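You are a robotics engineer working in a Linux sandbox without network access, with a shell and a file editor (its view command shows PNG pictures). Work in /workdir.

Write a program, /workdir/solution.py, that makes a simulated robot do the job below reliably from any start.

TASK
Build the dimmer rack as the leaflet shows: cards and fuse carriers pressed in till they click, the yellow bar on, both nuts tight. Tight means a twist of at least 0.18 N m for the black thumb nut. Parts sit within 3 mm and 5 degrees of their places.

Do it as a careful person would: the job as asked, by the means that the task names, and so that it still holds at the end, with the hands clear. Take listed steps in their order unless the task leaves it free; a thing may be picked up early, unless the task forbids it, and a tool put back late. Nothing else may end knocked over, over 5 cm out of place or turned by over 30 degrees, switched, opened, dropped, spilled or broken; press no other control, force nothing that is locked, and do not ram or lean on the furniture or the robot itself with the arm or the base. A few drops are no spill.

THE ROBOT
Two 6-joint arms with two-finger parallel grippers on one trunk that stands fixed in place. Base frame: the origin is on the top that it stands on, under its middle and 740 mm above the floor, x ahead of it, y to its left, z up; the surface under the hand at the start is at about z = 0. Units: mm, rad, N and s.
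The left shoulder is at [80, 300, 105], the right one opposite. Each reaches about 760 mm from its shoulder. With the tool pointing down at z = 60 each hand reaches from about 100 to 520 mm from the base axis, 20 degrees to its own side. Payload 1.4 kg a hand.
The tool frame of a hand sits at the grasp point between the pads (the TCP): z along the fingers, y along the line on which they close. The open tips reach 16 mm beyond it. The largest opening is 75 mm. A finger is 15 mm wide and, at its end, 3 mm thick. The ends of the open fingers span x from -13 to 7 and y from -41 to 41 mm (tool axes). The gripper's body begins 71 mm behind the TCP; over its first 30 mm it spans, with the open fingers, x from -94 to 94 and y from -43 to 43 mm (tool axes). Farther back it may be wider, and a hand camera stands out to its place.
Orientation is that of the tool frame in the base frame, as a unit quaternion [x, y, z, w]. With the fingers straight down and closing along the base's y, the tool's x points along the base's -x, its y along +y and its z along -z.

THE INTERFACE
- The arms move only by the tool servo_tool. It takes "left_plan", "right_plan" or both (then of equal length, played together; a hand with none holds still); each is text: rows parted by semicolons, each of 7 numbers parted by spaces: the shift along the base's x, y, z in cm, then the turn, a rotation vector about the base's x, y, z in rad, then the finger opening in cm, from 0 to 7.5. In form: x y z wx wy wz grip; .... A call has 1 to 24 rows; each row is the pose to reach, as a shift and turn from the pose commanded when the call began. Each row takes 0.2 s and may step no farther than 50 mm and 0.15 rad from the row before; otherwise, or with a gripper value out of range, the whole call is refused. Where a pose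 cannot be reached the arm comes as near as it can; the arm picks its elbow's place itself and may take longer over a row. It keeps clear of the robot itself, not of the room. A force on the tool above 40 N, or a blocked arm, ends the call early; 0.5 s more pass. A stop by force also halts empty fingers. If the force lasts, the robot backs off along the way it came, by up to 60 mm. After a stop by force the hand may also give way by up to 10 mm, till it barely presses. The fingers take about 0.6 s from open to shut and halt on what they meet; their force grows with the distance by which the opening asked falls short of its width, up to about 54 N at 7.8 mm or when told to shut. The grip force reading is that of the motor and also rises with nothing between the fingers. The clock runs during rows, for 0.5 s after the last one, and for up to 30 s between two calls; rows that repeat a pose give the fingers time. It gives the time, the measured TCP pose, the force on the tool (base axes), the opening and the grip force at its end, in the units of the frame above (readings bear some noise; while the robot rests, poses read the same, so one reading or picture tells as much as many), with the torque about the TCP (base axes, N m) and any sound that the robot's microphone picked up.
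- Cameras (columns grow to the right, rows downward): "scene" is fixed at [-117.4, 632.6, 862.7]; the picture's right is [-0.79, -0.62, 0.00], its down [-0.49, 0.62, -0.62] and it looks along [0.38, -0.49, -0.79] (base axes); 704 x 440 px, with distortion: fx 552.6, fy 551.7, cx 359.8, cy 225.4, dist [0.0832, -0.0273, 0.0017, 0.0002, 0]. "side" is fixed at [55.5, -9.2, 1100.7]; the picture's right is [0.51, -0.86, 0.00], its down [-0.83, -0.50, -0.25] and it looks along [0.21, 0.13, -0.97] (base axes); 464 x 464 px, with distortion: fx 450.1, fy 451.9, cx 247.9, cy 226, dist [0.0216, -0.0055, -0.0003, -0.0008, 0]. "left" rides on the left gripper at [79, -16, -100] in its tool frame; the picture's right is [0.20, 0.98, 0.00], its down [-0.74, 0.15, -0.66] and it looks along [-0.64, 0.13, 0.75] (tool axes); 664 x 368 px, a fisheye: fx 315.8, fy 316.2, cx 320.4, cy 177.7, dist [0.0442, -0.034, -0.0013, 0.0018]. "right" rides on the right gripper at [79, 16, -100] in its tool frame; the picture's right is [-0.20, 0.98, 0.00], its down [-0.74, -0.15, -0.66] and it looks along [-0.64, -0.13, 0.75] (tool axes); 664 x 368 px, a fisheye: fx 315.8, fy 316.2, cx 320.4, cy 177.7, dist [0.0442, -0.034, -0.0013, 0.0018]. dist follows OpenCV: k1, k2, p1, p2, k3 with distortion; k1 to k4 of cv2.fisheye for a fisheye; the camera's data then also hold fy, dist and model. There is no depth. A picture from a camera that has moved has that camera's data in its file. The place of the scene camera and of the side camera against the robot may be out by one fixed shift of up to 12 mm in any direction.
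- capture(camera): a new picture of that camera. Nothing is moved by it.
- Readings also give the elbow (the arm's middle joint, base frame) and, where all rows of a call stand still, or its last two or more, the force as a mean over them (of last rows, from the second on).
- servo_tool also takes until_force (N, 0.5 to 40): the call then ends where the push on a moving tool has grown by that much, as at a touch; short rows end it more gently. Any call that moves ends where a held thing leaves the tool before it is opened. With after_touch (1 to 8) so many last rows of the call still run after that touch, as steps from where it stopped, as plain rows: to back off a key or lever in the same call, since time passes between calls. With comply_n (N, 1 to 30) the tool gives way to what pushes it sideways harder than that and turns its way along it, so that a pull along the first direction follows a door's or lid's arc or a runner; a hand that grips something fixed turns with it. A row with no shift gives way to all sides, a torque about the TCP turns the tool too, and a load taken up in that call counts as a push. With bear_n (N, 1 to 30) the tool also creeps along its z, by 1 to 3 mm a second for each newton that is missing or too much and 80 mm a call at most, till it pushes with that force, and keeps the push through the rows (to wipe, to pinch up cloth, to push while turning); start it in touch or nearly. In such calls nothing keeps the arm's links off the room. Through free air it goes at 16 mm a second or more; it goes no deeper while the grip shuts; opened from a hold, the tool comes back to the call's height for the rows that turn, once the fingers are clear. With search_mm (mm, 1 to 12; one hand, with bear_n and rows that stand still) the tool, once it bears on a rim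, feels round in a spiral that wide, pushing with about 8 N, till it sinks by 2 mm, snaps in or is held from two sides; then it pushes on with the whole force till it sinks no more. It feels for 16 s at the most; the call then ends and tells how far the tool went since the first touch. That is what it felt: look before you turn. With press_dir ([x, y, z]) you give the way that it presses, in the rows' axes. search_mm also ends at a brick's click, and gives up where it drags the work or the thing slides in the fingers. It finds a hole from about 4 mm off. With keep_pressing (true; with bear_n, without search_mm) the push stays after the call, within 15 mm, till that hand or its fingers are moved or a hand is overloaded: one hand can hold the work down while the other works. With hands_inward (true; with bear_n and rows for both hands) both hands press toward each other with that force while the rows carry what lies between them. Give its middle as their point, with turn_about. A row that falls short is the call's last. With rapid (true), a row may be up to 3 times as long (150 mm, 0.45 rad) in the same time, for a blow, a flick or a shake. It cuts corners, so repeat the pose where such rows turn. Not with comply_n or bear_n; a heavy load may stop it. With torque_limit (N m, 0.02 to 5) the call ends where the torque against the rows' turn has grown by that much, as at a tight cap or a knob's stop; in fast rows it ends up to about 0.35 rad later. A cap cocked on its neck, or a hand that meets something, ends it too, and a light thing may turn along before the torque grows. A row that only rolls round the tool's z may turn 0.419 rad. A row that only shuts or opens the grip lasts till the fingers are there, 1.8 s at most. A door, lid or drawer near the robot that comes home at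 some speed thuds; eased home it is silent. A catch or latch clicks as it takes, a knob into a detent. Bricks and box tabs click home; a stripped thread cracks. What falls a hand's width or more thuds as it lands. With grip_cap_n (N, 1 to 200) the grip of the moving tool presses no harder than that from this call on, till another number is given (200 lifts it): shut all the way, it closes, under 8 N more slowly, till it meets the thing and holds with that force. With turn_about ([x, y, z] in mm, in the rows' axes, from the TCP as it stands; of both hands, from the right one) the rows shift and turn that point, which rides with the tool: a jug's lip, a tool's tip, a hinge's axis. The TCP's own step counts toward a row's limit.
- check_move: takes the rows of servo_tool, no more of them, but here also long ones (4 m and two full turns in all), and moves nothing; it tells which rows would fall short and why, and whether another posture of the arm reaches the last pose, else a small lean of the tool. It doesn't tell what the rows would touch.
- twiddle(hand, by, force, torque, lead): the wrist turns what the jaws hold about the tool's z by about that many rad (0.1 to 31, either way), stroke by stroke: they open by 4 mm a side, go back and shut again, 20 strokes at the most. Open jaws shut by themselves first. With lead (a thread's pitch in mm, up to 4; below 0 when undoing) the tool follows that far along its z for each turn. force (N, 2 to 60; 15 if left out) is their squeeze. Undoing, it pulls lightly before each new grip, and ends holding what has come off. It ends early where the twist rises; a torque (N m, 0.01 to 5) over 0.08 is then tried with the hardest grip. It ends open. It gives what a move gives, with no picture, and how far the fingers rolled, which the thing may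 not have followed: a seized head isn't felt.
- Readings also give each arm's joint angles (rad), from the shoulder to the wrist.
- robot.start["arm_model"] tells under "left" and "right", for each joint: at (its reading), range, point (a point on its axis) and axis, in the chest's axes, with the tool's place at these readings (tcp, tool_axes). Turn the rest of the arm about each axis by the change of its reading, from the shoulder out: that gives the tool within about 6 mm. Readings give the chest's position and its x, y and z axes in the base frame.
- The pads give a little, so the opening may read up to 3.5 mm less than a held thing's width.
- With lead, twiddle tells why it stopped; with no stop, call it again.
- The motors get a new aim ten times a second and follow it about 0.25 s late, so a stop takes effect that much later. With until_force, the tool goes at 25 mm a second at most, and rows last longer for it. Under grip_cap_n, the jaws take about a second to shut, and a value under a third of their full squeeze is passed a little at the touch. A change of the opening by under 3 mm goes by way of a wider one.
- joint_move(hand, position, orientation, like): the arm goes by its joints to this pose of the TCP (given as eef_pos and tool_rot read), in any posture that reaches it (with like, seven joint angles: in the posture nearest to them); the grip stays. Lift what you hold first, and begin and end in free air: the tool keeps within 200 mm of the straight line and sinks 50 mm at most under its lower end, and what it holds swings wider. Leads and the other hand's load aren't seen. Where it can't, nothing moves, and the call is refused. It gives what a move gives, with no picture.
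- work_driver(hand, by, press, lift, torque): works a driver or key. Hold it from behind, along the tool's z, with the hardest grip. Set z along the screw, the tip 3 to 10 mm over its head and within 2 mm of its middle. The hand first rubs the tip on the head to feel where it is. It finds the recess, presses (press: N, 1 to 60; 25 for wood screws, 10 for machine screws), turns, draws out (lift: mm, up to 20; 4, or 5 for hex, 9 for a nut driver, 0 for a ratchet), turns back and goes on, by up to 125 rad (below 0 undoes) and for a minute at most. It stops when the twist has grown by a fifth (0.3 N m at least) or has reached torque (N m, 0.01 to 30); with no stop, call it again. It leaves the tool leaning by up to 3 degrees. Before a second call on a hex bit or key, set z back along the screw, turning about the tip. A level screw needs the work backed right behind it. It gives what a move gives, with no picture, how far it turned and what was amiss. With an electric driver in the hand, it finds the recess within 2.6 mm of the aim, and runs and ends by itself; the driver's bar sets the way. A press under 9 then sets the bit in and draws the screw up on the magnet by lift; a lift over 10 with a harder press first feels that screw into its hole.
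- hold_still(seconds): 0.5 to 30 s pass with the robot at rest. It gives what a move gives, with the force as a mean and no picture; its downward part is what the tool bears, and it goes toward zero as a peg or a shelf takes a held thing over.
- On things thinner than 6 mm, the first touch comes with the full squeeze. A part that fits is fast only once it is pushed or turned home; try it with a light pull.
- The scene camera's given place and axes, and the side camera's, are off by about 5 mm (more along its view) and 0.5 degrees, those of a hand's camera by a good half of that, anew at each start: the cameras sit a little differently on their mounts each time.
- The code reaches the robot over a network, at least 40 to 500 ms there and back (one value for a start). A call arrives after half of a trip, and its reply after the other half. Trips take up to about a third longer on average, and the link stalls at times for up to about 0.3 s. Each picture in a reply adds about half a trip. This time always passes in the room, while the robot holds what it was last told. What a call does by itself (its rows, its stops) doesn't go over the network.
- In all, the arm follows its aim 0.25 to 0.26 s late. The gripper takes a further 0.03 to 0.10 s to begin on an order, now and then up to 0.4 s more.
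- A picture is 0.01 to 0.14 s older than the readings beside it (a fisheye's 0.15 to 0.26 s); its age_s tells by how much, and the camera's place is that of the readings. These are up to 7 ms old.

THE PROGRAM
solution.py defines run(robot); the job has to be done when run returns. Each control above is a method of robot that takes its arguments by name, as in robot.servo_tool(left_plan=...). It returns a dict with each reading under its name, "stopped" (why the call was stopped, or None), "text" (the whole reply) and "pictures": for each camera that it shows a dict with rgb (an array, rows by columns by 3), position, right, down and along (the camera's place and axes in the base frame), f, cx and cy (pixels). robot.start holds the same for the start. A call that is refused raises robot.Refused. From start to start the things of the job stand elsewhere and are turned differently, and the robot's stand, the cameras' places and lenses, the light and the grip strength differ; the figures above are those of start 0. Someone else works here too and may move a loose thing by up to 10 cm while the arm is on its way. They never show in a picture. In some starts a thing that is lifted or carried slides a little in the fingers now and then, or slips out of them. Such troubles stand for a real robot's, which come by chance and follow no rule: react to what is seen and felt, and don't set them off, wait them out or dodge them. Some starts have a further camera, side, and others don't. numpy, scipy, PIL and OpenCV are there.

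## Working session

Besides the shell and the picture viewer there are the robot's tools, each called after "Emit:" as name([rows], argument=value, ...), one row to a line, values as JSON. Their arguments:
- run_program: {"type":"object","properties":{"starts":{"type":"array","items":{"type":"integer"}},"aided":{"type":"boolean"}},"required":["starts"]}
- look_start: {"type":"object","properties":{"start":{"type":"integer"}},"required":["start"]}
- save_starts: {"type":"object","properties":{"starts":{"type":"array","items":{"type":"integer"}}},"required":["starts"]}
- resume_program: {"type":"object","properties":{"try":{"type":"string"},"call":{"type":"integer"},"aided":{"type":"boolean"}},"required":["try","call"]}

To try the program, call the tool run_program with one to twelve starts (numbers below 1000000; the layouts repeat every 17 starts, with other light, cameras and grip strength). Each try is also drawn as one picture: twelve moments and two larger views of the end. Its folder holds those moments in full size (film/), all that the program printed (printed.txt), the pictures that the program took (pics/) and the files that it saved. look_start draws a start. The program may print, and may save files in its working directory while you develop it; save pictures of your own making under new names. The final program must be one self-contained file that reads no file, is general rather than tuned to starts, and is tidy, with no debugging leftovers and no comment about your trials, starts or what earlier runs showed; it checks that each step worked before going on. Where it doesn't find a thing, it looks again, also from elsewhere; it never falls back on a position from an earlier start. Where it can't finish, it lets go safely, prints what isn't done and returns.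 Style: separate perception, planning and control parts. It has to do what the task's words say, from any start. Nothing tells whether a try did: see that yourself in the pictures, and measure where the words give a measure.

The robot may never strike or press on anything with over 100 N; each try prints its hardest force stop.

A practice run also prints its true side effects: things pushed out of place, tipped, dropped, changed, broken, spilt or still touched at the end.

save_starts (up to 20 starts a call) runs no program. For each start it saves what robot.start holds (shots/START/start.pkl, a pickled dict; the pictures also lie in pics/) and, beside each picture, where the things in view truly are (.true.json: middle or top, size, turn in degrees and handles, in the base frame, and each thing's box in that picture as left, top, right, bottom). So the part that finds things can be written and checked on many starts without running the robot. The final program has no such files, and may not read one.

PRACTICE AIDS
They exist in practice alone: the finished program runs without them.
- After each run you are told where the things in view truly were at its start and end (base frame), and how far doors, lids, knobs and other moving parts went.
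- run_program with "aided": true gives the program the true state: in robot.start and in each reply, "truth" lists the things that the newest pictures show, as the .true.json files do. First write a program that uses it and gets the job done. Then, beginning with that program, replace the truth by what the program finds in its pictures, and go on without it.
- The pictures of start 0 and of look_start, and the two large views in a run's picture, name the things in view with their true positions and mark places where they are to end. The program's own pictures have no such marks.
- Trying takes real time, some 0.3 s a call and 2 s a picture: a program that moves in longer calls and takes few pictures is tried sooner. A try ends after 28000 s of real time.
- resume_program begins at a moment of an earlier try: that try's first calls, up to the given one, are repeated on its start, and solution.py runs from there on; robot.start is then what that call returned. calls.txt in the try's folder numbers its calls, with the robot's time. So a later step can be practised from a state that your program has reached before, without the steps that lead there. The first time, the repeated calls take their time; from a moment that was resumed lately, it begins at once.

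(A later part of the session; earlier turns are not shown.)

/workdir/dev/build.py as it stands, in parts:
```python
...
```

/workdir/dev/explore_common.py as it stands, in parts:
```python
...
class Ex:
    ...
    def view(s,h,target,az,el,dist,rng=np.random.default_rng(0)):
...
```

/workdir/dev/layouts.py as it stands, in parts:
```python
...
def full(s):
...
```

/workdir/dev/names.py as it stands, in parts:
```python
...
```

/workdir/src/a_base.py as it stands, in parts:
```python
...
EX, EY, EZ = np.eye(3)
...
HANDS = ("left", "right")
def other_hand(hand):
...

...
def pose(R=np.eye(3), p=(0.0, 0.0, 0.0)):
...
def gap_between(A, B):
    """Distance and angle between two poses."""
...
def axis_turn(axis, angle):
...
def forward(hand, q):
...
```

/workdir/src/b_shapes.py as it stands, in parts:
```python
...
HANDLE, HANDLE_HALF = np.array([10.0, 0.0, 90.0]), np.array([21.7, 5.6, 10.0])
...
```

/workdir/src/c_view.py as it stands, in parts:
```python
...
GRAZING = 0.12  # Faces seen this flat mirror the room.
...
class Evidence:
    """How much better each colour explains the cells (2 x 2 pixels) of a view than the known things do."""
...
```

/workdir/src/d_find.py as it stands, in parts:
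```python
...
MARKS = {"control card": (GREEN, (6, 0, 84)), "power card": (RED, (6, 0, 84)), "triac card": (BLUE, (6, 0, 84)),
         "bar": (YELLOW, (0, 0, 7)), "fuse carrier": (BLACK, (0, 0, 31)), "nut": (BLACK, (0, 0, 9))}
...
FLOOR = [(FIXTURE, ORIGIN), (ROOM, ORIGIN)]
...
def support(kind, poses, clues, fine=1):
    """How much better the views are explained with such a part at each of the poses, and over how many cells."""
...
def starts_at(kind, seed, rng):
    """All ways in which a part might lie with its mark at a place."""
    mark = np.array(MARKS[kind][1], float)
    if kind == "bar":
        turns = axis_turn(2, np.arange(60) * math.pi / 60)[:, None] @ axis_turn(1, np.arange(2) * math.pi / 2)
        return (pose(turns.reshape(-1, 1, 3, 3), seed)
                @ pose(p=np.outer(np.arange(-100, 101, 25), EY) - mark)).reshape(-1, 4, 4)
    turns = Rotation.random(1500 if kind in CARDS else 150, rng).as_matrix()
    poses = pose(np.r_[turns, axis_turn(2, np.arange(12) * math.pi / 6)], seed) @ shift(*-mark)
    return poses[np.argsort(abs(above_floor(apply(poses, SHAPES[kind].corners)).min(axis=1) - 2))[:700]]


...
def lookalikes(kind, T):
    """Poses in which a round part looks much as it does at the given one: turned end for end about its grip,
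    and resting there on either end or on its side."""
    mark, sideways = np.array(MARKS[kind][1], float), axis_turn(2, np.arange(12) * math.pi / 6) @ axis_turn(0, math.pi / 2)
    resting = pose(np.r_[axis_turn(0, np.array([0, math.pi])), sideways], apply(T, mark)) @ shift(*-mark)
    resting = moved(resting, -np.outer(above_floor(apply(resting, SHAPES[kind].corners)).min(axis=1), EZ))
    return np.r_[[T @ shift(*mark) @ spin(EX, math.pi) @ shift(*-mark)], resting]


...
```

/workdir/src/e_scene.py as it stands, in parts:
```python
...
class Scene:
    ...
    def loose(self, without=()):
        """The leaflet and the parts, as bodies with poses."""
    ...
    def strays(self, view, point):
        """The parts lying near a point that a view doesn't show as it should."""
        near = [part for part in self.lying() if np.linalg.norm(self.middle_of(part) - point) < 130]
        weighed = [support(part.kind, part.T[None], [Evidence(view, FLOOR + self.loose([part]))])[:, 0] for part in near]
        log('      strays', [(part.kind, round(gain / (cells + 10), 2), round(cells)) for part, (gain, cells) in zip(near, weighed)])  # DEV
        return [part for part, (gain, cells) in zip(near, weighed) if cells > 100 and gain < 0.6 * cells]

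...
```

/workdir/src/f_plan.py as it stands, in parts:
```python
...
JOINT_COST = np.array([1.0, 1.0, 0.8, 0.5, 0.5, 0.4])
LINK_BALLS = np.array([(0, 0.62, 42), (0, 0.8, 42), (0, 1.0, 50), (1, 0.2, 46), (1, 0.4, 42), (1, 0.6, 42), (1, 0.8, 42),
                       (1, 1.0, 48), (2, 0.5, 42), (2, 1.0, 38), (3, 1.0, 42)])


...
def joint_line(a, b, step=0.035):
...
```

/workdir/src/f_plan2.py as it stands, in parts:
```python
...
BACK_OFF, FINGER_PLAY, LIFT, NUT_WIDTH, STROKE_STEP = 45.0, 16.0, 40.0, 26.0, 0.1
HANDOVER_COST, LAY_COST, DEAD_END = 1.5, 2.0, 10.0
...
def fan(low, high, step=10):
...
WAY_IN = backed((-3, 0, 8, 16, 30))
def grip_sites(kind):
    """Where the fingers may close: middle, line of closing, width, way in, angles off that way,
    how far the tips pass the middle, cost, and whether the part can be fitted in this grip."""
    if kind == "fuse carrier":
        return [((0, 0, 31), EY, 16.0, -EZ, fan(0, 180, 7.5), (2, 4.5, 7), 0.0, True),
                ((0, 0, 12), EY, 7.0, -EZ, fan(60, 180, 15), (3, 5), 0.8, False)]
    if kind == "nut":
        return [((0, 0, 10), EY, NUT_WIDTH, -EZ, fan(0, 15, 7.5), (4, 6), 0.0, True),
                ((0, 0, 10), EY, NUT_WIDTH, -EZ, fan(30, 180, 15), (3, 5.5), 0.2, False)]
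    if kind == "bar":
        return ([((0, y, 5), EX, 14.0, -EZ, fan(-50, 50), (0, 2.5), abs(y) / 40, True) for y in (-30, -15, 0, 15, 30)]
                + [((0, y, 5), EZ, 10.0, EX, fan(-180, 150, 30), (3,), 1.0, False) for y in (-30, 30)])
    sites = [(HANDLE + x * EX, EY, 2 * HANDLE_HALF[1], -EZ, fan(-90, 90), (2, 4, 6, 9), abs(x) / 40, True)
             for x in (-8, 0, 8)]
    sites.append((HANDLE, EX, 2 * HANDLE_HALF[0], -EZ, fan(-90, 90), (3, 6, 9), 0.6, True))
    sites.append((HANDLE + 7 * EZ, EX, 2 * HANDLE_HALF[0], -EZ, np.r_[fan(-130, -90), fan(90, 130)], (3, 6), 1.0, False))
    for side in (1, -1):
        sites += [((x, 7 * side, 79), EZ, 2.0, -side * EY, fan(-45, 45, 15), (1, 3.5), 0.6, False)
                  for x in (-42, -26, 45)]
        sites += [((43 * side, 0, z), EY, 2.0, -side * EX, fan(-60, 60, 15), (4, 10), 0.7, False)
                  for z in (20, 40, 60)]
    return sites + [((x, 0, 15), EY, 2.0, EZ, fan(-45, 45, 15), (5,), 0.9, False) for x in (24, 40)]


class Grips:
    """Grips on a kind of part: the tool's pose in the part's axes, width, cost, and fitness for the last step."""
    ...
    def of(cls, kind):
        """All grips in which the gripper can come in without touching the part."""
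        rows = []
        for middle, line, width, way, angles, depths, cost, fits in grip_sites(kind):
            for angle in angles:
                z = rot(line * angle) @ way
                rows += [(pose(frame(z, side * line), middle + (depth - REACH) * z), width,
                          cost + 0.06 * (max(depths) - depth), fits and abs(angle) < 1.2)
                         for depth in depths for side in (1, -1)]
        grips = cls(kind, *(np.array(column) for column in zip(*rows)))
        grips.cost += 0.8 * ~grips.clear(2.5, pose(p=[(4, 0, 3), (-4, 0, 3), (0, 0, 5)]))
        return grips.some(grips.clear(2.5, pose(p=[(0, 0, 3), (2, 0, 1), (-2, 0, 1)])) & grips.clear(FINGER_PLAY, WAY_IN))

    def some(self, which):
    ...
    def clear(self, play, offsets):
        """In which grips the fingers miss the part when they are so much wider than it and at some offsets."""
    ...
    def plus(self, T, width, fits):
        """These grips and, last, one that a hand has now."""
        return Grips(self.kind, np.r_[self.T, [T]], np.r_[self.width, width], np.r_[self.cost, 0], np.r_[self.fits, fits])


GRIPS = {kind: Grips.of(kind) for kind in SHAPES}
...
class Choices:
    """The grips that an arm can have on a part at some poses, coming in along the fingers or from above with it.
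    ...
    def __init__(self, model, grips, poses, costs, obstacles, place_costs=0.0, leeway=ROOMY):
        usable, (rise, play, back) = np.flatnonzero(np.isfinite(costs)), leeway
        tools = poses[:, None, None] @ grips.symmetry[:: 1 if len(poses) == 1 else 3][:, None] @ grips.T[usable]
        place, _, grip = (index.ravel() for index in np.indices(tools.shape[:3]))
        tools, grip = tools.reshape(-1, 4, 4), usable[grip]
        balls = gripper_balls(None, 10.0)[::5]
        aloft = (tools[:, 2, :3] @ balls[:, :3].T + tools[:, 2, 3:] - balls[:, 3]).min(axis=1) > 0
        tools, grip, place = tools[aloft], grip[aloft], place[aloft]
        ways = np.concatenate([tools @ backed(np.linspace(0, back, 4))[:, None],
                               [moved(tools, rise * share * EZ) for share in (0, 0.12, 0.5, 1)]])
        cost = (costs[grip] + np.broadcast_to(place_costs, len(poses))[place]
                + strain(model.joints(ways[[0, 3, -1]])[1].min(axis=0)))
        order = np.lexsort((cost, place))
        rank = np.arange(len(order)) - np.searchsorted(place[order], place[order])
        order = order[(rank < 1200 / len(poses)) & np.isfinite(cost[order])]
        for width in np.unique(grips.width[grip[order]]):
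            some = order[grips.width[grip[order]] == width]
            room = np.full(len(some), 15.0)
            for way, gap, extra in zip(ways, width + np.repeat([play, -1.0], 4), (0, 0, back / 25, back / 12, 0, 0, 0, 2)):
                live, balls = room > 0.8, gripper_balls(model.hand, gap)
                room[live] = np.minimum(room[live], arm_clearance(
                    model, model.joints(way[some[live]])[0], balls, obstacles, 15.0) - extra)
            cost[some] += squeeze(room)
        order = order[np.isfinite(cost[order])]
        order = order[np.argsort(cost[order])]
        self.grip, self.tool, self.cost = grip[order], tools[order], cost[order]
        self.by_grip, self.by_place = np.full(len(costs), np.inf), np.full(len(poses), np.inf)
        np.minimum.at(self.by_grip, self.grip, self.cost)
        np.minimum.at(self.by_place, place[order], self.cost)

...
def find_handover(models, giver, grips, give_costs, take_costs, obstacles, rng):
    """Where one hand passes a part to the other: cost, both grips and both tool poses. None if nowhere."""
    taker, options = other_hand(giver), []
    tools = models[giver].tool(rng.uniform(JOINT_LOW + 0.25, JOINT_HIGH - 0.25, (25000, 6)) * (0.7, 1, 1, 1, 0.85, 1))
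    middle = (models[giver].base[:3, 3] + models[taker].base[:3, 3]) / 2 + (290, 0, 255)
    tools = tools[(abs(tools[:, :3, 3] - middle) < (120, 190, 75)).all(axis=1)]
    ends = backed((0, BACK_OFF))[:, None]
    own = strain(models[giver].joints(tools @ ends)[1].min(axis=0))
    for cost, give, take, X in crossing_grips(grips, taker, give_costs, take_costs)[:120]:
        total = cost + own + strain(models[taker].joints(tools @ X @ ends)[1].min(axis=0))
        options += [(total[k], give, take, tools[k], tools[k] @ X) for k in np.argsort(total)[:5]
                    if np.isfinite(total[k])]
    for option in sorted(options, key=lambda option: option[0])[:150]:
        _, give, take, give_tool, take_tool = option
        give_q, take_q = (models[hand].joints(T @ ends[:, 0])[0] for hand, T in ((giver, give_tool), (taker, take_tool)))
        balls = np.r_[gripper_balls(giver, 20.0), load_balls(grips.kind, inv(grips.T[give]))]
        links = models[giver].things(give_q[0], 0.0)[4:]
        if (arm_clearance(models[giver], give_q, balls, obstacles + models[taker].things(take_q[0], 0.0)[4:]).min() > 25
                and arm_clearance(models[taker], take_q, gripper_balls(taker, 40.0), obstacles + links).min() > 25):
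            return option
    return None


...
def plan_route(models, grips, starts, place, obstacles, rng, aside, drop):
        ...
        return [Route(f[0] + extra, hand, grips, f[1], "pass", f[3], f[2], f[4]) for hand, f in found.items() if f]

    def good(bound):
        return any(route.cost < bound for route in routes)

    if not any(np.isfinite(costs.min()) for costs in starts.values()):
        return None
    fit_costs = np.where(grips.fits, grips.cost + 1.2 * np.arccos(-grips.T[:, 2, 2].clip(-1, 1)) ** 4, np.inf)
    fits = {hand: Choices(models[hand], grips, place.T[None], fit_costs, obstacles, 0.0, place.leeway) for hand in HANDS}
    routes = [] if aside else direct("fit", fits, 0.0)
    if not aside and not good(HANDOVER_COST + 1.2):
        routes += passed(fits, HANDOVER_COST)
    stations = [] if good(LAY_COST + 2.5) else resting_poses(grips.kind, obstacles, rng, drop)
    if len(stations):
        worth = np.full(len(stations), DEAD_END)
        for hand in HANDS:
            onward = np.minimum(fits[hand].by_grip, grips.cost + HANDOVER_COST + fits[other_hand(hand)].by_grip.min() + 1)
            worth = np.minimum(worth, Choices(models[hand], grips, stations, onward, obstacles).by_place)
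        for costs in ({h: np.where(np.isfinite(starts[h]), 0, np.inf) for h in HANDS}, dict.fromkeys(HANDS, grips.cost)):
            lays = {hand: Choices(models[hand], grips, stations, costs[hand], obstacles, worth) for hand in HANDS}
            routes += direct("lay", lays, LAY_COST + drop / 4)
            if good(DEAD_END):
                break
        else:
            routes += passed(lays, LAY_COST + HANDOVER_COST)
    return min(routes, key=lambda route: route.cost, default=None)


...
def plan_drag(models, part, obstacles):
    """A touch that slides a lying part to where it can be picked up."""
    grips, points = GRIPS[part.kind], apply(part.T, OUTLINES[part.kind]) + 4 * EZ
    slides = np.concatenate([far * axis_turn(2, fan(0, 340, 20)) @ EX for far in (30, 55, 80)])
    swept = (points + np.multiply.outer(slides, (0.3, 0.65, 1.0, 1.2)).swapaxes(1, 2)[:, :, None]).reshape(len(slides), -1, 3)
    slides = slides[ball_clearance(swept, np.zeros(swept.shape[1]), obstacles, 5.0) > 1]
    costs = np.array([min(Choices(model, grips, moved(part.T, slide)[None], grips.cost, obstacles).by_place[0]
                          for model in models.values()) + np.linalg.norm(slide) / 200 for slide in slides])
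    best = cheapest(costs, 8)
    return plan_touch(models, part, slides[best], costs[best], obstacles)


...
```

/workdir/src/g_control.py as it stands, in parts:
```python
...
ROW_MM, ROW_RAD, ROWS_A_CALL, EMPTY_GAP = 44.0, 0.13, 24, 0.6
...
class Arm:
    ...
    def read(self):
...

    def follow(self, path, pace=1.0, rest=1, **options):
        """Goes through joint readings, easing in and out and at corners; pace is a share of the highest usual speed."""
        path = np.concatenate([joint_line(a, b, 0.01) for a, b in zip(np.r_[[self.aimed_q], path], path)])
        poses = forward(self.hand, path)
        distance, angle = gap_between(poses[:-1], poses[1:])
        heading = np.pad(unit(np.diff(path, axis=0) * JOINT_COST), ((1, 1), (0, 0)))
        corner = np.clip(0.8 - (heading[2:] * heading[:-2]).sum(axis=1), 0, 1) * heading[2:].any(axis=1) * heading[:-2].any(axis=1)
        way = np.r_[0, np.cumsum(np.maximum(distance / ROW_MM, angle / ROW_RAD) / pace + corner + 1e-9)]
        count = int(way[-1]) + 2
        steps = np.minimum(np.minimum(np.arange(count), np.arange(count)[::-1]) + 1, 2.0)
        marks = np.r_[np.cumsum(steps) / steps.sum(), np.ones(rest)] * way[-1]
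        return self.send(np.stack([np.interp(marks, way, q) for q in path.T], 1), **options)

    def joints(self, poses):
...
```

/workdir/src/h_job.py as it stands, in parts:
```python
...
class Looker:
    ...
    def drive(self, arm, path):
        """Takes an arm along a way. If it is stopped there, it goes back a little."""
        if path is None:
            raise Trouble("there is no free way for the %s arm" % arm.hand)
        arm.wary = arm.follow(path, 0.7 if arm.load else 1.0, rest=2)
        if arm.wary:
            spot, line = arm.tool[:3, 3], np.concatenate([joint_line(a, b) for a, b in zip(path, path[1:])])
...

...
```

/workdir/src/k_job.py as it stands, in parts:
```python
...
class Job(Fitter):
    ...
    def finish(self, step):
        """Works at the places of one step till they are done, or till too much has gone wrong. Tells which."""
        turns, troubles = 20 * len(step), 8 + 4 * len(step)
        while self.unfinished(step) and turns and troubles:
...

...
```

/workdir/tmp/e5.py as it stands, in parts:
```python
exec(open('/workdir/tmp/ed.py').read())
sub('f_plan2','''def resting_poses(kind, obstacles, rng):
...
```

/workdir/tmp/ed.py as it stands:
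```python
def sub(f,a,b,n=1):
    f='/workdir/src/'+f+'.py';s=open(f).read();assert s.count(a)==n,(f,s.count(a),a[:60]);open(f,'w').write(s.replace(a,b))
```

```bash
cd /workdir; cat src/c_view.py
```

```text
# =====================================================================================
# Perception, part 1: pictures of the hand cameras, their colours and their edges
# =====================================================================================

# Colours as blobs in (log red / green, log blue / green, log green), the board being white:
# colour, weight, middle, spread of each, and the three correlations.
COLOUR_BLOBS = np.array([
    (BOARD, 0.05, 0.06, -0.20, -0.04, 0.029, 0.086, 0.14, -0.70, -0.18, 0.16),
    (BOARD, 0.95, 0.00, 0.00, -0.03, 0.020, 0.021, 0.17, -0.01, 0.02, 0.08),
    (BOARD, 0.03, -0.04, -0.02, -0.80, 0.050, 0.045, 0.35, 0.00, 0.00, 0.00),
    (MAT, 0.96, -0.29, 0.24, -0.35, 0.027, 0.022, 0.15, -0.16, 0.03, 0.02),
    (MAT, 0.04, -0.30, 0.21, -1.00, 0.050, 0.045, 0.35, 0.00, 0.00, 0.00),
    (GREY, 0.09, -0.12, 0.06, -1.64, 0.071, 0.063, 0.27, 0.56, 0.23, 0.08),
    (GREY, 0.91, -0.03, 0.07, -0.82, 0.029, 0.036, 0.32, -0.21, 0.22, 0.15),
    (BLACK, 0.26, -0.15, 0.14, -1.74, 0.100, 0.101, 0.32, -0.29, -0.10, 0.08),
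    (BLACK, 0.74, 0.00, 0.03, -1.28, 0.033, 0.036, 0.29, 0.00, 0.05, 0.30),
    (BLUE, 0.08, -0.56, 0.43, -1.38, 0.138, 0.069, 0.25, 0.10, -0.11, 0.13),
    (BLUE, 0.92, -0.42, 0.47, -0.77, 0.094, 0.054, 0.27, -0.78, 0.44, -0.29),
    (RED, 0.16, 0.87, -0.13, -1.56, 0.110, 0.094, 0.29, -0.01, -0.46, 0.04),
    (RED, 0.84, 0.83, -0.06, -1.00, 0.136, 0.044, 0.31, -0.61, -0.73, 0.56),
    (GREEN, 0.09, -0.51, -0.39, -1.16, 0.117, 0.070, 0.34, -0.06, 0.41, -0.14),
    (GREEN, 0.91, -0.55, -0.42, -0.57, 0.087, 0.062, 0.20, 0.85, 0.39, 0.40),
    (PCB, 0.06, -0.90, -0.28, -0.74, 0.189, 0.148, 0.17, 0.82, 0.42, 0.36),
    (PCB, 0.76, -0.60, -0.33, -0.60, 0.150, 0.058, 0.17, 0.78, 0.29, 0.22),
    (PCB, 0.18, -0.25, -0.14, -0.41, 0.136, 0.093, 0.36, 0.92, 0.81, 0.80),
    (YELLOW, 0.13, 0.17, -0.87, -0.53, 0.025, 0.158, 0.20, -0.44, -0.03, 0.22),
    (YELLOW, 0.87, 0.16, -0.76, 0.04, 0.021, 0.126, 0.12, -0.37, -0.11, 0.25),
    (GOLD, 0.85, 0.19, -0.54, -0.29, 0.037, 0.068, 0.31, -0.57, -0.07, 0.01),
    (GOLD, 0.15, 0.05, -0.33, 0.46, 0.050, 0.114, 0.11, -0.63, -0.45, 0.31),
    (ORANGE, 0.80, 0.49, -0.60, -0.50, 0.055, 0.142, 0.29, -0.75, 0.02, 0.00),
    (ORANGE, 0.20, 0.41, -0.37, -1.50, 0.065, 0.170, 0.28, -0.60, 0.00, 0.00),
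    (PINK, 1.00, 0.39, 0.08, -0.55, 0.037, 0.024, 0.35, 0.12, -0.40, 0.24),
    (METAL, 0.36, -0.07, 0.08, -0.69, 0.067, 0.056, 0.25, -0.83, 0.68, -0.65),
    (METAL, 0.64, 0.02, 0.00, -0.16, 0.025, 0.031, 0.33, -0.23, 0.07, 0.47),
    (HOLE, 1.00, 0.05, -0.20, -1.80, 0.100, 0.350, 0.55, -0.70, 0.30, -0.30),
])
COLOUR_SHARES = np.array([0.25, 0.25, 0.15, 0.1, 0.03, 0.02, 0.02, 0.08, 0.02, 0.01, 0.01, 0.01, 0.02, 0.01], np.float32)
GRAZING = 0.12  # Faces seen this flat mirror the room.


def colour_features(rgb, white):
    logs = np.log(np.asarray(rgb, np.float32) / np.float32(white) + np.float32(0.05))
    return np.stack([logs[..., 0] - logs[..., 1], logs[..., 2] - logs[..., 1], logs[..., 1]], axis=-1)


def colour_likelihood(rgb, white):
    """How well pixels fit each colour; the last entry stands for an unknown colour."""
    features = colour_features(rgb, white).reshape(-1, 3)
    fits = np.zeros((ANY + 1, len(features)), np.float32)
    for colour, weight, *rest in COLOUR_BLOBS:
        a, b, c = rest[6:]
        root = np.linalg.cholesky(np.array([[1, a, b], [a, 1, c], [b, c, 1]]) * np.outer(rest[3:6], rest[3:6]))
        off = np.float32(np.linalg.inv(root)) @ (features - np.float32(rest[:3])).T
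        tail = 1 / (1 + (off * off).sum(axis=0) / 5)
        fits[int(colour)] += np.float32(weight / root.diagonal().prod()) * (tail * tail) ** 2
    fits[ANY] = COLOUR_SHARES @ fits[:ANY] + 0.3
    return fits.T.reshape(np.shape(rgb)[:-1] + (ANY + 1,))


class Lens:
    """A fisheye lens."""

    def __init__(self, picture):
        self.focal = np.array([picture["f"], picture["fy"]], np.float32)
        self.centre = np.array([picture["cx"], picture["cy"]], np.float32)
        self.k = [np.float32(k) for k in picture["dist"]]
        self.size = np.array(picture["rgb"].shape[1::-1])
        cells = np.stack(np.meshgrid(*(np.arange(n // 2) for n in self.size)), axis=-1) * 2 + 0.5
        self.cell_rays, self.cell_used = self.rays(cells).astype(np.float32), self.sees(cells)

    def stretch(self, angle):
        s, k = angle * angle, self.k
        return 1 + s * (k[0] + s * (k[1] + s * (k[2] + s * k[3])))

    def project(self, points):
        out = np.sqrt(points[..., 0] ** 2 + points[..., 1] ** 2) + 1e-6
        angle = np.minimum(np.arctan2(out, points[..., 2]), 1.5)
        return self.centre + self.focal * points[..., :2] * (angle * self.stretch(angle) / out)[..., None]

    def rays(self, pixels):
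        flat = (pixels - self.centre) / self.focal
        out = angle = np.linalg.norm(flat, axis=-1, keepdims=True) + 1e-9
        for _ in range(5):
            angle = out / self.stretch(angle)
        return np.concatenate([flat / out * np.sin(angle), np.cos(angle)], axis=-1)

    def sees(self, pixels, border=3):
        return ((pixels > border) & (pixels < self.size - 1 - border)).all(axis=-1) & (
            np.linalg.norm((pixels - self.centre) / self.focal, axis=-1) < 1.0)


def cast(things, origin, rays):
    """Depth, colour and face number where rays first meet any of the things (pairs of body and pose)."""
    depth, colour, face = np.full(len(rays), np.inf), np.full(len(rays), ANY), np.full(len(rays), -1)
    for number, (body, T) in enumerate(things):
        reach, met = body.cast(apply(inv(T), origin), rays @ T[:3, :3])
        nearer = reach < depth
        depth[nearer], colour[nearer] = reach[nearer], body.colours[met[nearer]]
        face[nearer] = 10000 * number + met[nearer]
    return depth, colour, face


class View:
    """One picture of a hand camera, with all that is known about how it was taken."""

    def __init__(self, rgb, lens, hand, stances):
        self.rgb, self.lens, self.hand, self.stances = rgb, lens, hand, stances
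        self.white, self.camera, self.robot_parts, self.sighting = None, ORIGIN, [], None

    def sample(self, pixels):
        return cv2.remap(self.rgb.astype(np.float32), pixels.astype(np.float32), None, cv2.INTER_LINEAR,
                         borderMode=cv2.BORDER_REPLICATE)

    def outline(self, body, T, others):
        """The body's edge points that should show: index, pixel, normal, colours on both sides."""
        to_camera = inv(self.camera) @ T
        points = apply(to_camera, body.edge)
        facing = np.einsum("ijk,ik->ij", body.sides, unit(inv(to_camera)[:3, 3] - body.edge)) > 0
        pixels = self.lens.project(points)
        along = self.lens.project(points + body.tangent @ to_camera[:3, :3].T) - pixels
        clear = np.linalg.norm(along, axis=1) * np.linalg.norm(points, axis=1) > 0.3 * self.lens.focal[0]
        index = np.flatnonzero(clear & self.lens.sees(pixels) & facing.any(axis=1)
                               & ~(body.smooth & facing.all(axis=1)))
        pixels, normals = pixels[index], unit(along[index]) @ [[0, 1], [-1, 0]]
        probes = pixels + np.multiply.outer([0, -0.9, 0.9], normals)
        depth, colour, face = (a.reshape(3, -1) for a in cast(
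            [(body, T)] + list(others) + self.robot_parts, self.camera[:3, 3],
            self.lens.rays(probes.reshape(-1, 2)) @ self.camera[:3, :3].T))
        span = np.linalg.norm(points[index], axis=1)
        shown = (depth[0] > span - 0.6) & (depth[1:].min(axis=0) > span - 12) & (face[1] != face[2])
        return index[shown], pixels[shown], normals[shown], colour[1:, shown].T

    def find_edges(self, body, T, others, reach):
        """Seeks the body's edges within so many pixels. Gives for each edge point its place on the body,
        the plane through the camera on which it was seen, and how good the match is (0 to 1)."""
        index, pixels, normals, colours = self.outline(body, T, others)
        if not len(index):
            return np.zeros((0, 3)), np.zeros((0, 3)), np.zeros(0)
        step = 0.5 if reach < 6 else 1.0
        pad, half = int(3 / step), int(round(0.5 / step + 0.01))
        offsets = np.arange(-int(reach / step) - pad, int(reach / step) + pad + 1) * step
        line = pixels[:, None] + offsets[:, None] * normals[:, None]
        beside = (normals @ [[0, 1], [-1, 0]])[:, None]
        rgb = (self.sample(line) + self.sample(line + beside) + self.sample(line - beside)) / 3
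        level = ndimage.uniform_filter1d(rgb.mean(axis=2), 2 * pad + 1, axis=1) + 0.25 * np.mean(self.white)
        jump = np.linalg.norm(np.roll(rgb, -half, axis=1) - np.roll(rgb, half, axis=1), axis=2) / (2 * half * step)
        fits = colour_likelihood(rgb, self.white)
        odds = np.take_along_axis(fits, colours[:, None, :], axis=2)
        known = colours != ANY
        rival = np.where((colours[:, 0] != colours[:, 1])[:, None, None], odds[..., ::-1], 0) + fits[..., ANY:]
        belief = ndimage.uniform_filter1d(odds / (odds + 0.5 * rival), pad - 1, axis=1)
        before, after = np.roll(belief, pad // 2, axis=1), np.roll(belief, -(pad // 2), axis=1)
        change = np.clip(((before - after) * [1, -1] * known[:, None]).sum(axis=2)
                         / np.maximum(known.sum(axis=1), 1)[:, None], 0, 1)
        match = np.where((colours[:, 0] == colours[:, 1])[:, None],
                         0.5 * before[..., 0] * after[..., 0], 0.12 + change) * known.any(axis=1)[:, None]
        peak = (jump >= np.roll(jump, 1, axis=1)) & (jump > np.roll(jump, -1, axis=1))
        score = (np.minimum(match * 1.3, 1) * np.tanh(jump / level / 0.12) * peak)[:, pad:-pad]
        best = (score * np.exp(-0.7 * (offsets[pad:-pad] / reach) ** 2)).argmax(axis=1)
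        rows = np.arange(len(index))
        low, middle, high = (jump[rows, best + pad + k] for k in (-1, 0, 1))
        fine = np.clip(0.5 * (high - low) / np.maximum(2 * middle - low - high, 1e-6), -0.5, 0.5)
        found = pixels + (offsets[best + pad] + fine * step)[:, None] * normals
        planes = unit(np.cross(self.lens.rays(found), self.lens.rays(found + beside[:, 0])))
        return body.edge[index], planes, score[rows, best]


def edge_rows(to_camera, points, planes, focal):
    """Misfit of edge points in pixels, and how it changes with a shift and a turn in the body's axes."""
    seen = apply(to_camera, points)
    scale = focal / np.linalg.norm(seen, axis=1)
    pull = planes @ to_camera[:3, :3] * scale[:, None]
    return (planes * seen).sum(axis=1) * scale, np.c_[pull, np.cross(points, pull)]


def about(point):
    """Turns a small shift and turn at the origin into the same motion, told at the given point."""
    lever = np.eye(6)
    lever[:3, 3:] = np.cross(np.eye(3), point).T
    return lever


def spring_at(point, mm, rad):
    return about(point).T @ np.diag(np.repeat([mm ** -2.0, rad ** -2.0], 3)) @ about(point)


def fit_pose(body, T, views, others, reaches, spring, rest=None):
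    """Moves a body till its edges lie on those in the views, held by a spring to its pose of rest.
    Gives the pose, the share of its edges that were found there, and the information matrix."""
    rest = T if rest is None else rest
    for reach in reaches:
        found = [view.find_edges(body, T, others, reach) for view in views]
        quality = np.concatenate([f[2] for f in found])
        for _ in range(4):
            rows = [edge_rows(inv(v.camera) @ T, f[0], f[1], v.lens.focal[0]) for v, f in zip(views, found)]
            misfit, slopes = (np.concatenate(part) for part in zip(*rows))
            weights = quality ** 2 / (1 + (misfit / max(reach / 4, 0.6)) ** 2) / max(reach / 3, 1)
            information = slopes.T @ (slopes * weights[:, None])
            pull = slopes.T @ (weights * misfit) + spring @ six(inv(rest) @ T)
            T = T @ small(-np.linalg.solve(information + spring, pull))
    share = (np.minimum(quality / 0.3, 1) * (abs(misfit) < 1.2)).sum() / (len(misfit) + 5)
    return T, share, information


def evolve(score, states, vary, spread, rounds, rng):
    """Improves the best of some guesses side by side. A round: how many to keep, tries for each, step size."""
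    values = score(states)
    for keep, tries, size in rounds:
        best = np.argsort(-values)[:keep]
        states, values, rows = states[best], values[best], np.arange(len(best))
        steps = rng.normal(0, size, (len(best), tries, len(spread))) * spread
        young = vary(np.repeat(states, tries, axis=0), steps.reshape(-1, len(spread)))
        marks = score(young).reshape(-1, tries)
        order = np.argsort(-marks, axis=1)[:, :max(tries // 5, 2)]
        mean = vary(states, steps[rows[:, None], order].mean(axis=1))
        pool = np.stack([states, young[rows * tries + order[:, 0]], mean])
        marks = np.stack([values, marks[rows, order[:, 0]], score(mean)])
        states, values = pool[marks.argmax(axis=0), rows], marks.max(axis=0)
    order = np.argsort(-values)
    return states[order], values[order]


class Evidence:
    """How much better each colour explains the cells (2 x 2 pixels) of a view than the known things do."""

    def __init__(self, view, fixed):
        self.view, self.shape = view, view.lens.cell_used.shape
        fits = colour_likelihood(cv2.resize(view.rgb, self.shape[::-1], interpolation=cv2.INTER_AREA), view.white)
        self.fits = np.log(fits + np.float32(0.15) * fits[..., ANY:]).astype(np.float16)
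        self.backdrop = self.render(list(fixed) + view.robot_parts,
                                    np.where(view.lens.cell_used, np.inf, 0), np.full(self.shape, ANY))
        self.explain([])

    def render(self, things, depth, colour):
        rays = self.view.lens.cell_rays.reshape(-1, 3) @ np.float32(self.view.camera[:3, :3].T)
        reach, met, _ = (a.reshape(self.shape) for a in cast(things, self.view.camera[:3, 3], rays))
        return np.float32(np.minimum(reach, depth)), np.int8(np.where(reach < depth, met, colour))

    def explain(self, things):
        """Takes these loose things as known, too."""
        self.depth, self.colour = self.render(things, *self.backdrop)
        self.explained = np.max([np.take_along_axis(self.fits, np.roll(self.colour, by, (0, 1))[..., None], axis=2)
                                 for by in ((0, 0), (0, 1), (0, -1), (1, 0), (-1, 0))], axis=0).astype(np.float32)

    def gain(self, cell, colour):
        return np.clip(self.fits.ravel()[cell * (ANY + 1) + colour] - self.explained.ravel()[cell], -2.5, 2.5)

    def cells(self, x, y, z):
        """The cell in which points (in the camera's axes) show, and their distance."""
        lens, out = self.view.lens, np.sqrt(x * x + y * y) + np.float32(1e-6)
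        angle = np.minimum(np.arctan2(out, z), np.float32(1.5))
        scale = angle * lens.stretch(angle) / out
        column, row = (np.clip((lens.centre[k] + 0.5) / 2 + lens.focal[k] / 2 * scale * value, 0,
                               self.shape[1 - k] - 1).astype(np.int32) for k, value in enumerate((x, y)))
        return row * self.shape[1] + column, np.sqrt(out * out + z * z)

    def weigh(self, skin, to_camera):
        """For each of some poses of a body's skin: the gain summed over its cells, and the number of those."""
        seen = np.float32(to_camera[:, :3, :3]) @ skin.points.T + np.float32(to_camera[:, :3, 3:])
        cell, span = self.cells(seen[:, 0], seen[:, 1], seen[:, 2])
        eyes = np.float32(inv(to_camera)[:, :3, 3])
        facing = (eyes @ skin.normals.T - (skin.points * skin.normals).sum(axis=1)) / span
        size = (np.maximum(facing - GRAZING, 0) / (1 - GRAZING) * skin.areas[((eyes - skin.middle) @ skin.sides.T).argmax(axis=1)]
                * (span < self.depth.ravel()[cell] + 4) * (self.view.lens.focal[0] / 2 / np.maximum(span, 170)) ** 2)
        return (size * self.gain(cell, skin.colours)).sum(axis=1), size.sum(axis=1)
```

```bash
cd /workdir; cat > tmp/e1.py <<'E'
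exec(open('/workdir/tmp/ed.py').read())
s=open('/workdir/src/g_control.py').read()
a=s.index('    def follow(self');b=s.index('        count = int(way[-1]) + 2')
s=s[:a]+'''    def follow(self, path, pace=1.0, rest=1, dwell=0.0, **options):
        """Goes through joint readings, easing in and out. Pace is a share of the highest usual speed;
        it dwells for so many rows at each corner and rests for so many at the end."""
        path = np.concatenate([joint_line(a, b, 0.01) for a, b in zip(np.r_[[self.aimed_q], path], path)])
        poses = forward(self.hand, path)
        distance, angle = gap_between(poses[:-1], poses[1:])
        rows = np.maximum(distance / ROW_MM, angle / ROW_RAD) / pace + dwell * (distance < 1e-6)
        way = np.r_[0, np.cumsum(rows + 1e-9)]
'''+s[b:]
open('/workdir/src/g_control.py','w').write(s)
sub('h_job','arm.wary = arm.follow(path, 0.7 if arm.load else 1.0, rest=2)','arm.wary = arm.follow(path[1:], 0.7 if arm.load else 1.0, rest=2, dwell=0.7)')
sub('c_view','COLOUR_SHARES = np.array([0.25, 0.25, 0.15, 0.1, 0.03, 0.02, 0.02, 0.08, 0.02, 0.01, 0.01, 0.01, 0.02, 0.01], np.float32)','COLOUR_SHARES = np.float32([0.25, 0.25, 0.15, 0.1, 0.03, 0.02, 0.02, 0.08, 0.02, 0.01, 0.01, 0.01, 0.02, 0.01])')
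sub('c_view','''        size = (np.maximum(facing - GRAZING, 0) / (1 - GRAZING) * skin.areas[((eyes - skin.middle) @ skin.sides.T).argmax(axis=1)]
                * (span < self.depth.ravel()[cell] + 4) * (self.view.lens.focal[0] / 2 / np.maximum(span, 170)) ** 2)
''','''        areas = skin.areas[((eyes - skin.middle) @ skin.sides.T).argmax(axis=1)]
        size = (np.maximum(facing - GRAZING, 0) / (1 - GRAZING) * areas * (span < self.depth.ravel()[cell] + 4)
                * (self.view.lens.focal[0] / 2 / np.maximum(span, 170)) ** 2)
''')
sub('d_find','''    mark, sideways = np.array(MARKS[kind][1], float), axis_turn(2, np.arange(12) * math.pi / 6) @ axis_turn(0, math.pi / 2)
''','''    mark = np.array(MARKS[kind][1], float)
    sideways = axis_turn(2, np.arange(12) * math.pi / 6) @ axis_turn(0, math.pi / 2)
''')
sub('e_scene','''        weighed = [support(part.kind, part.T[None], [Evidence(view, FLOOR + self.loose([part]))])[:, 0] for part in near]
''','''        weighed = [support(part.kind, part.T[None], [Evidence(view, FLOOR + self.loose([part]))])[:, 0]
                   for part in near]
''')
sub('f_plan','''LINK_BALLS = np.array([(0, 0.62, 42), (0, 0.8, 42), (0, 1.0, 50), (1, 0.2, 46), (1, 0.4, 42), (1, 0.6, 42), (1, 0.8, 42),
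                       (1, 1.0, 48), (2, 0.5, 42), (2, 1.0, 38), (3, 1.0, 42)])
''','''# Balls that fill the arm: the link, how far along it, and the radius.
LINK_BALLS = np.array([(0, 0.62, 42), (0, 0.8, 42), (0, 1.0, 50), (1, 0.2, 46), (1, 0.4, 42), (1, 0.6, 42),
                       (1, 0.8, 42), (1, 1.0, 48), (2, 0.5, 42), (2, 1.0, 38), (3, 1.0, 42)])
''')
sub('f_plan2','''    sites.append((HANDLE + 7 * EZ, EX, 2 * HANDLE_HALF[0], -EZ, np.r_[fan(-130, -90), fan(90, 130)], (3, 6), 1.0, False))
''','''    from_behind = np.r_[fan(-130, -90), fan(90, 130)]
    sites.append((HANDLE + 7 * EZ, EX, 2 * HANDLE_HALF[0], -EZ, from_behind, (3, 6), 1.0, False))
''')
sub('f_plan2','''        return grips.some(grips.clear(2.5, pose(p=[(0, 0, 3), (2, 0, 1), (-2, 0, 1)])) & grips.clear(FINGER_PLAY, WAY_IN))
''','''        tolerant = grips.clear(2.5, pose(p=[(0, 0, 3), (2, 0, 1), (-2, 0, 1)]))
        return grips.some(tolerant & grips.clear(FINGER_PLAY, WAY_IN))
''')
sub('f_plan2','''        return Grips(self.kind, np.r_[self.T, [T]], np.r_[self.width, width], np.r_[self.cost, 0], np.r_[self.fits, fits])
''','''        return Grips(self.kind, np.r_[self.T, [T]], np.r_[self.width, width], np.r_[self.cost, 0],
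                     np.r_[self.fits, fits])
''')
sub('f_plan2','''            room = np.full(len(some), 15.0)
            for way, gap, extra in zip(ways, width + np.repeat([play, -1.0], 4), (0, 0, back / 25, back / 12, 0, 0, 0, 2)):
''','''            room, extras = np.full(len(some), 15.0), (0, 0, back / 25, back / 12, 0, 0, 0, 2)
            for way, gap, extra in zip(ways, width + np.repeat([play, -1.0], 4), extras):
''')
sub('f_plan2','''        give_q, take_q = (models[hand].joints(T @ ends[:, 0])[0] for hand, T in ((giver, give_tool), (taker, take_tool)))
''','''        give_q = models[giver].joints(give_tool @ ends[:, 0])[0]
        take_q = models[taker].joints(take_tool @ ends[:, 0])[0]
''')
sub('f_plan2','''    fits = {hand: Choices(models[hand], grips, place.T[None], fit_costs, obstacles, 0.0, place.leeway) for hand in HANDS}
''','''    fits = {hand: Choices(model, grips, place.T[None], fit_costs, obstacles, 0.0, place.leeway)
            for hand, model in models.items()}
''')
sub('f_plan2','''            onward = np.minimum(fits[hand].by_grip, grips.cost + HANDOVER_COST + fits[other_hand(hand)].by_grip.min() + 1)
''','''            by_other = grips.cost + HANDOVER_COST + fits[other_hand(hand)].by_grip.min() + 1
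            onward = np.minimum(fits[hand].by_grip, by_other)
''')
sub('f_plan2','''        for costs in ({h: np.where(np.isfinite(starts[h]), 0, np.inf) for h in HANDS}, dict.fromkeys(HANDS, grips.cost)):
''','''        as_taken = {hand: np.where(np.isfinite(starts[hand]), 0, np.inf) for hand in HANDS}
        for costs in (as_taken, dict.fromkeys(HANDS, grips.cost)):
''')
sub('f_plan2','''    swept = (points + np.multiply.outer(slides, (0.3, 0.65, 1.0, 1.2)).swapaxes(1, 2)[:, :, None]).reshape(len(slides), -1, 3)
''','''    swept = np.concatenate([points + share * slides[:, None] for share in (0.3, 0.65, 1.0, 1.2)], axis=1)
''')
sub('k_job','turns, troubles = 20 * len(step), 8 + 4 * len(step)','turns, troubles = 10 + 24 * len(step), 10 + 5 * len(step)')
E
python3 tmp/e1.py; python3 dev/build.py; python3 dev/names.py; export OMP_NUM_THREADS=1 OPENBLAS_NUM_THREADS=1; (python3 dev/dry.py 022_start45 | tail -2 & python3 dev/dry.py 022_start48 noclick | tail -2; wait)
```

```text
2609 lines
undefined {}
unused []
unused attrs set()
long lines []
The rack is built.
34.295818124
The rack is built.
51.179597645
```

```bash
cd /workdir && python3 dev/build.py && python3 dev/names.py; wc -l solution.py; grep -n "hook\|dev\.txt\|truth" solution.py | head; ls; ls tries 2>/dev/null | tail -5
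```

```text
2609 lines
undefined {}
unused []
unused attrs set()
long lines []
2609 solution.py
dev
pics
runs
shots
solution.py
src
start0
tmp
```

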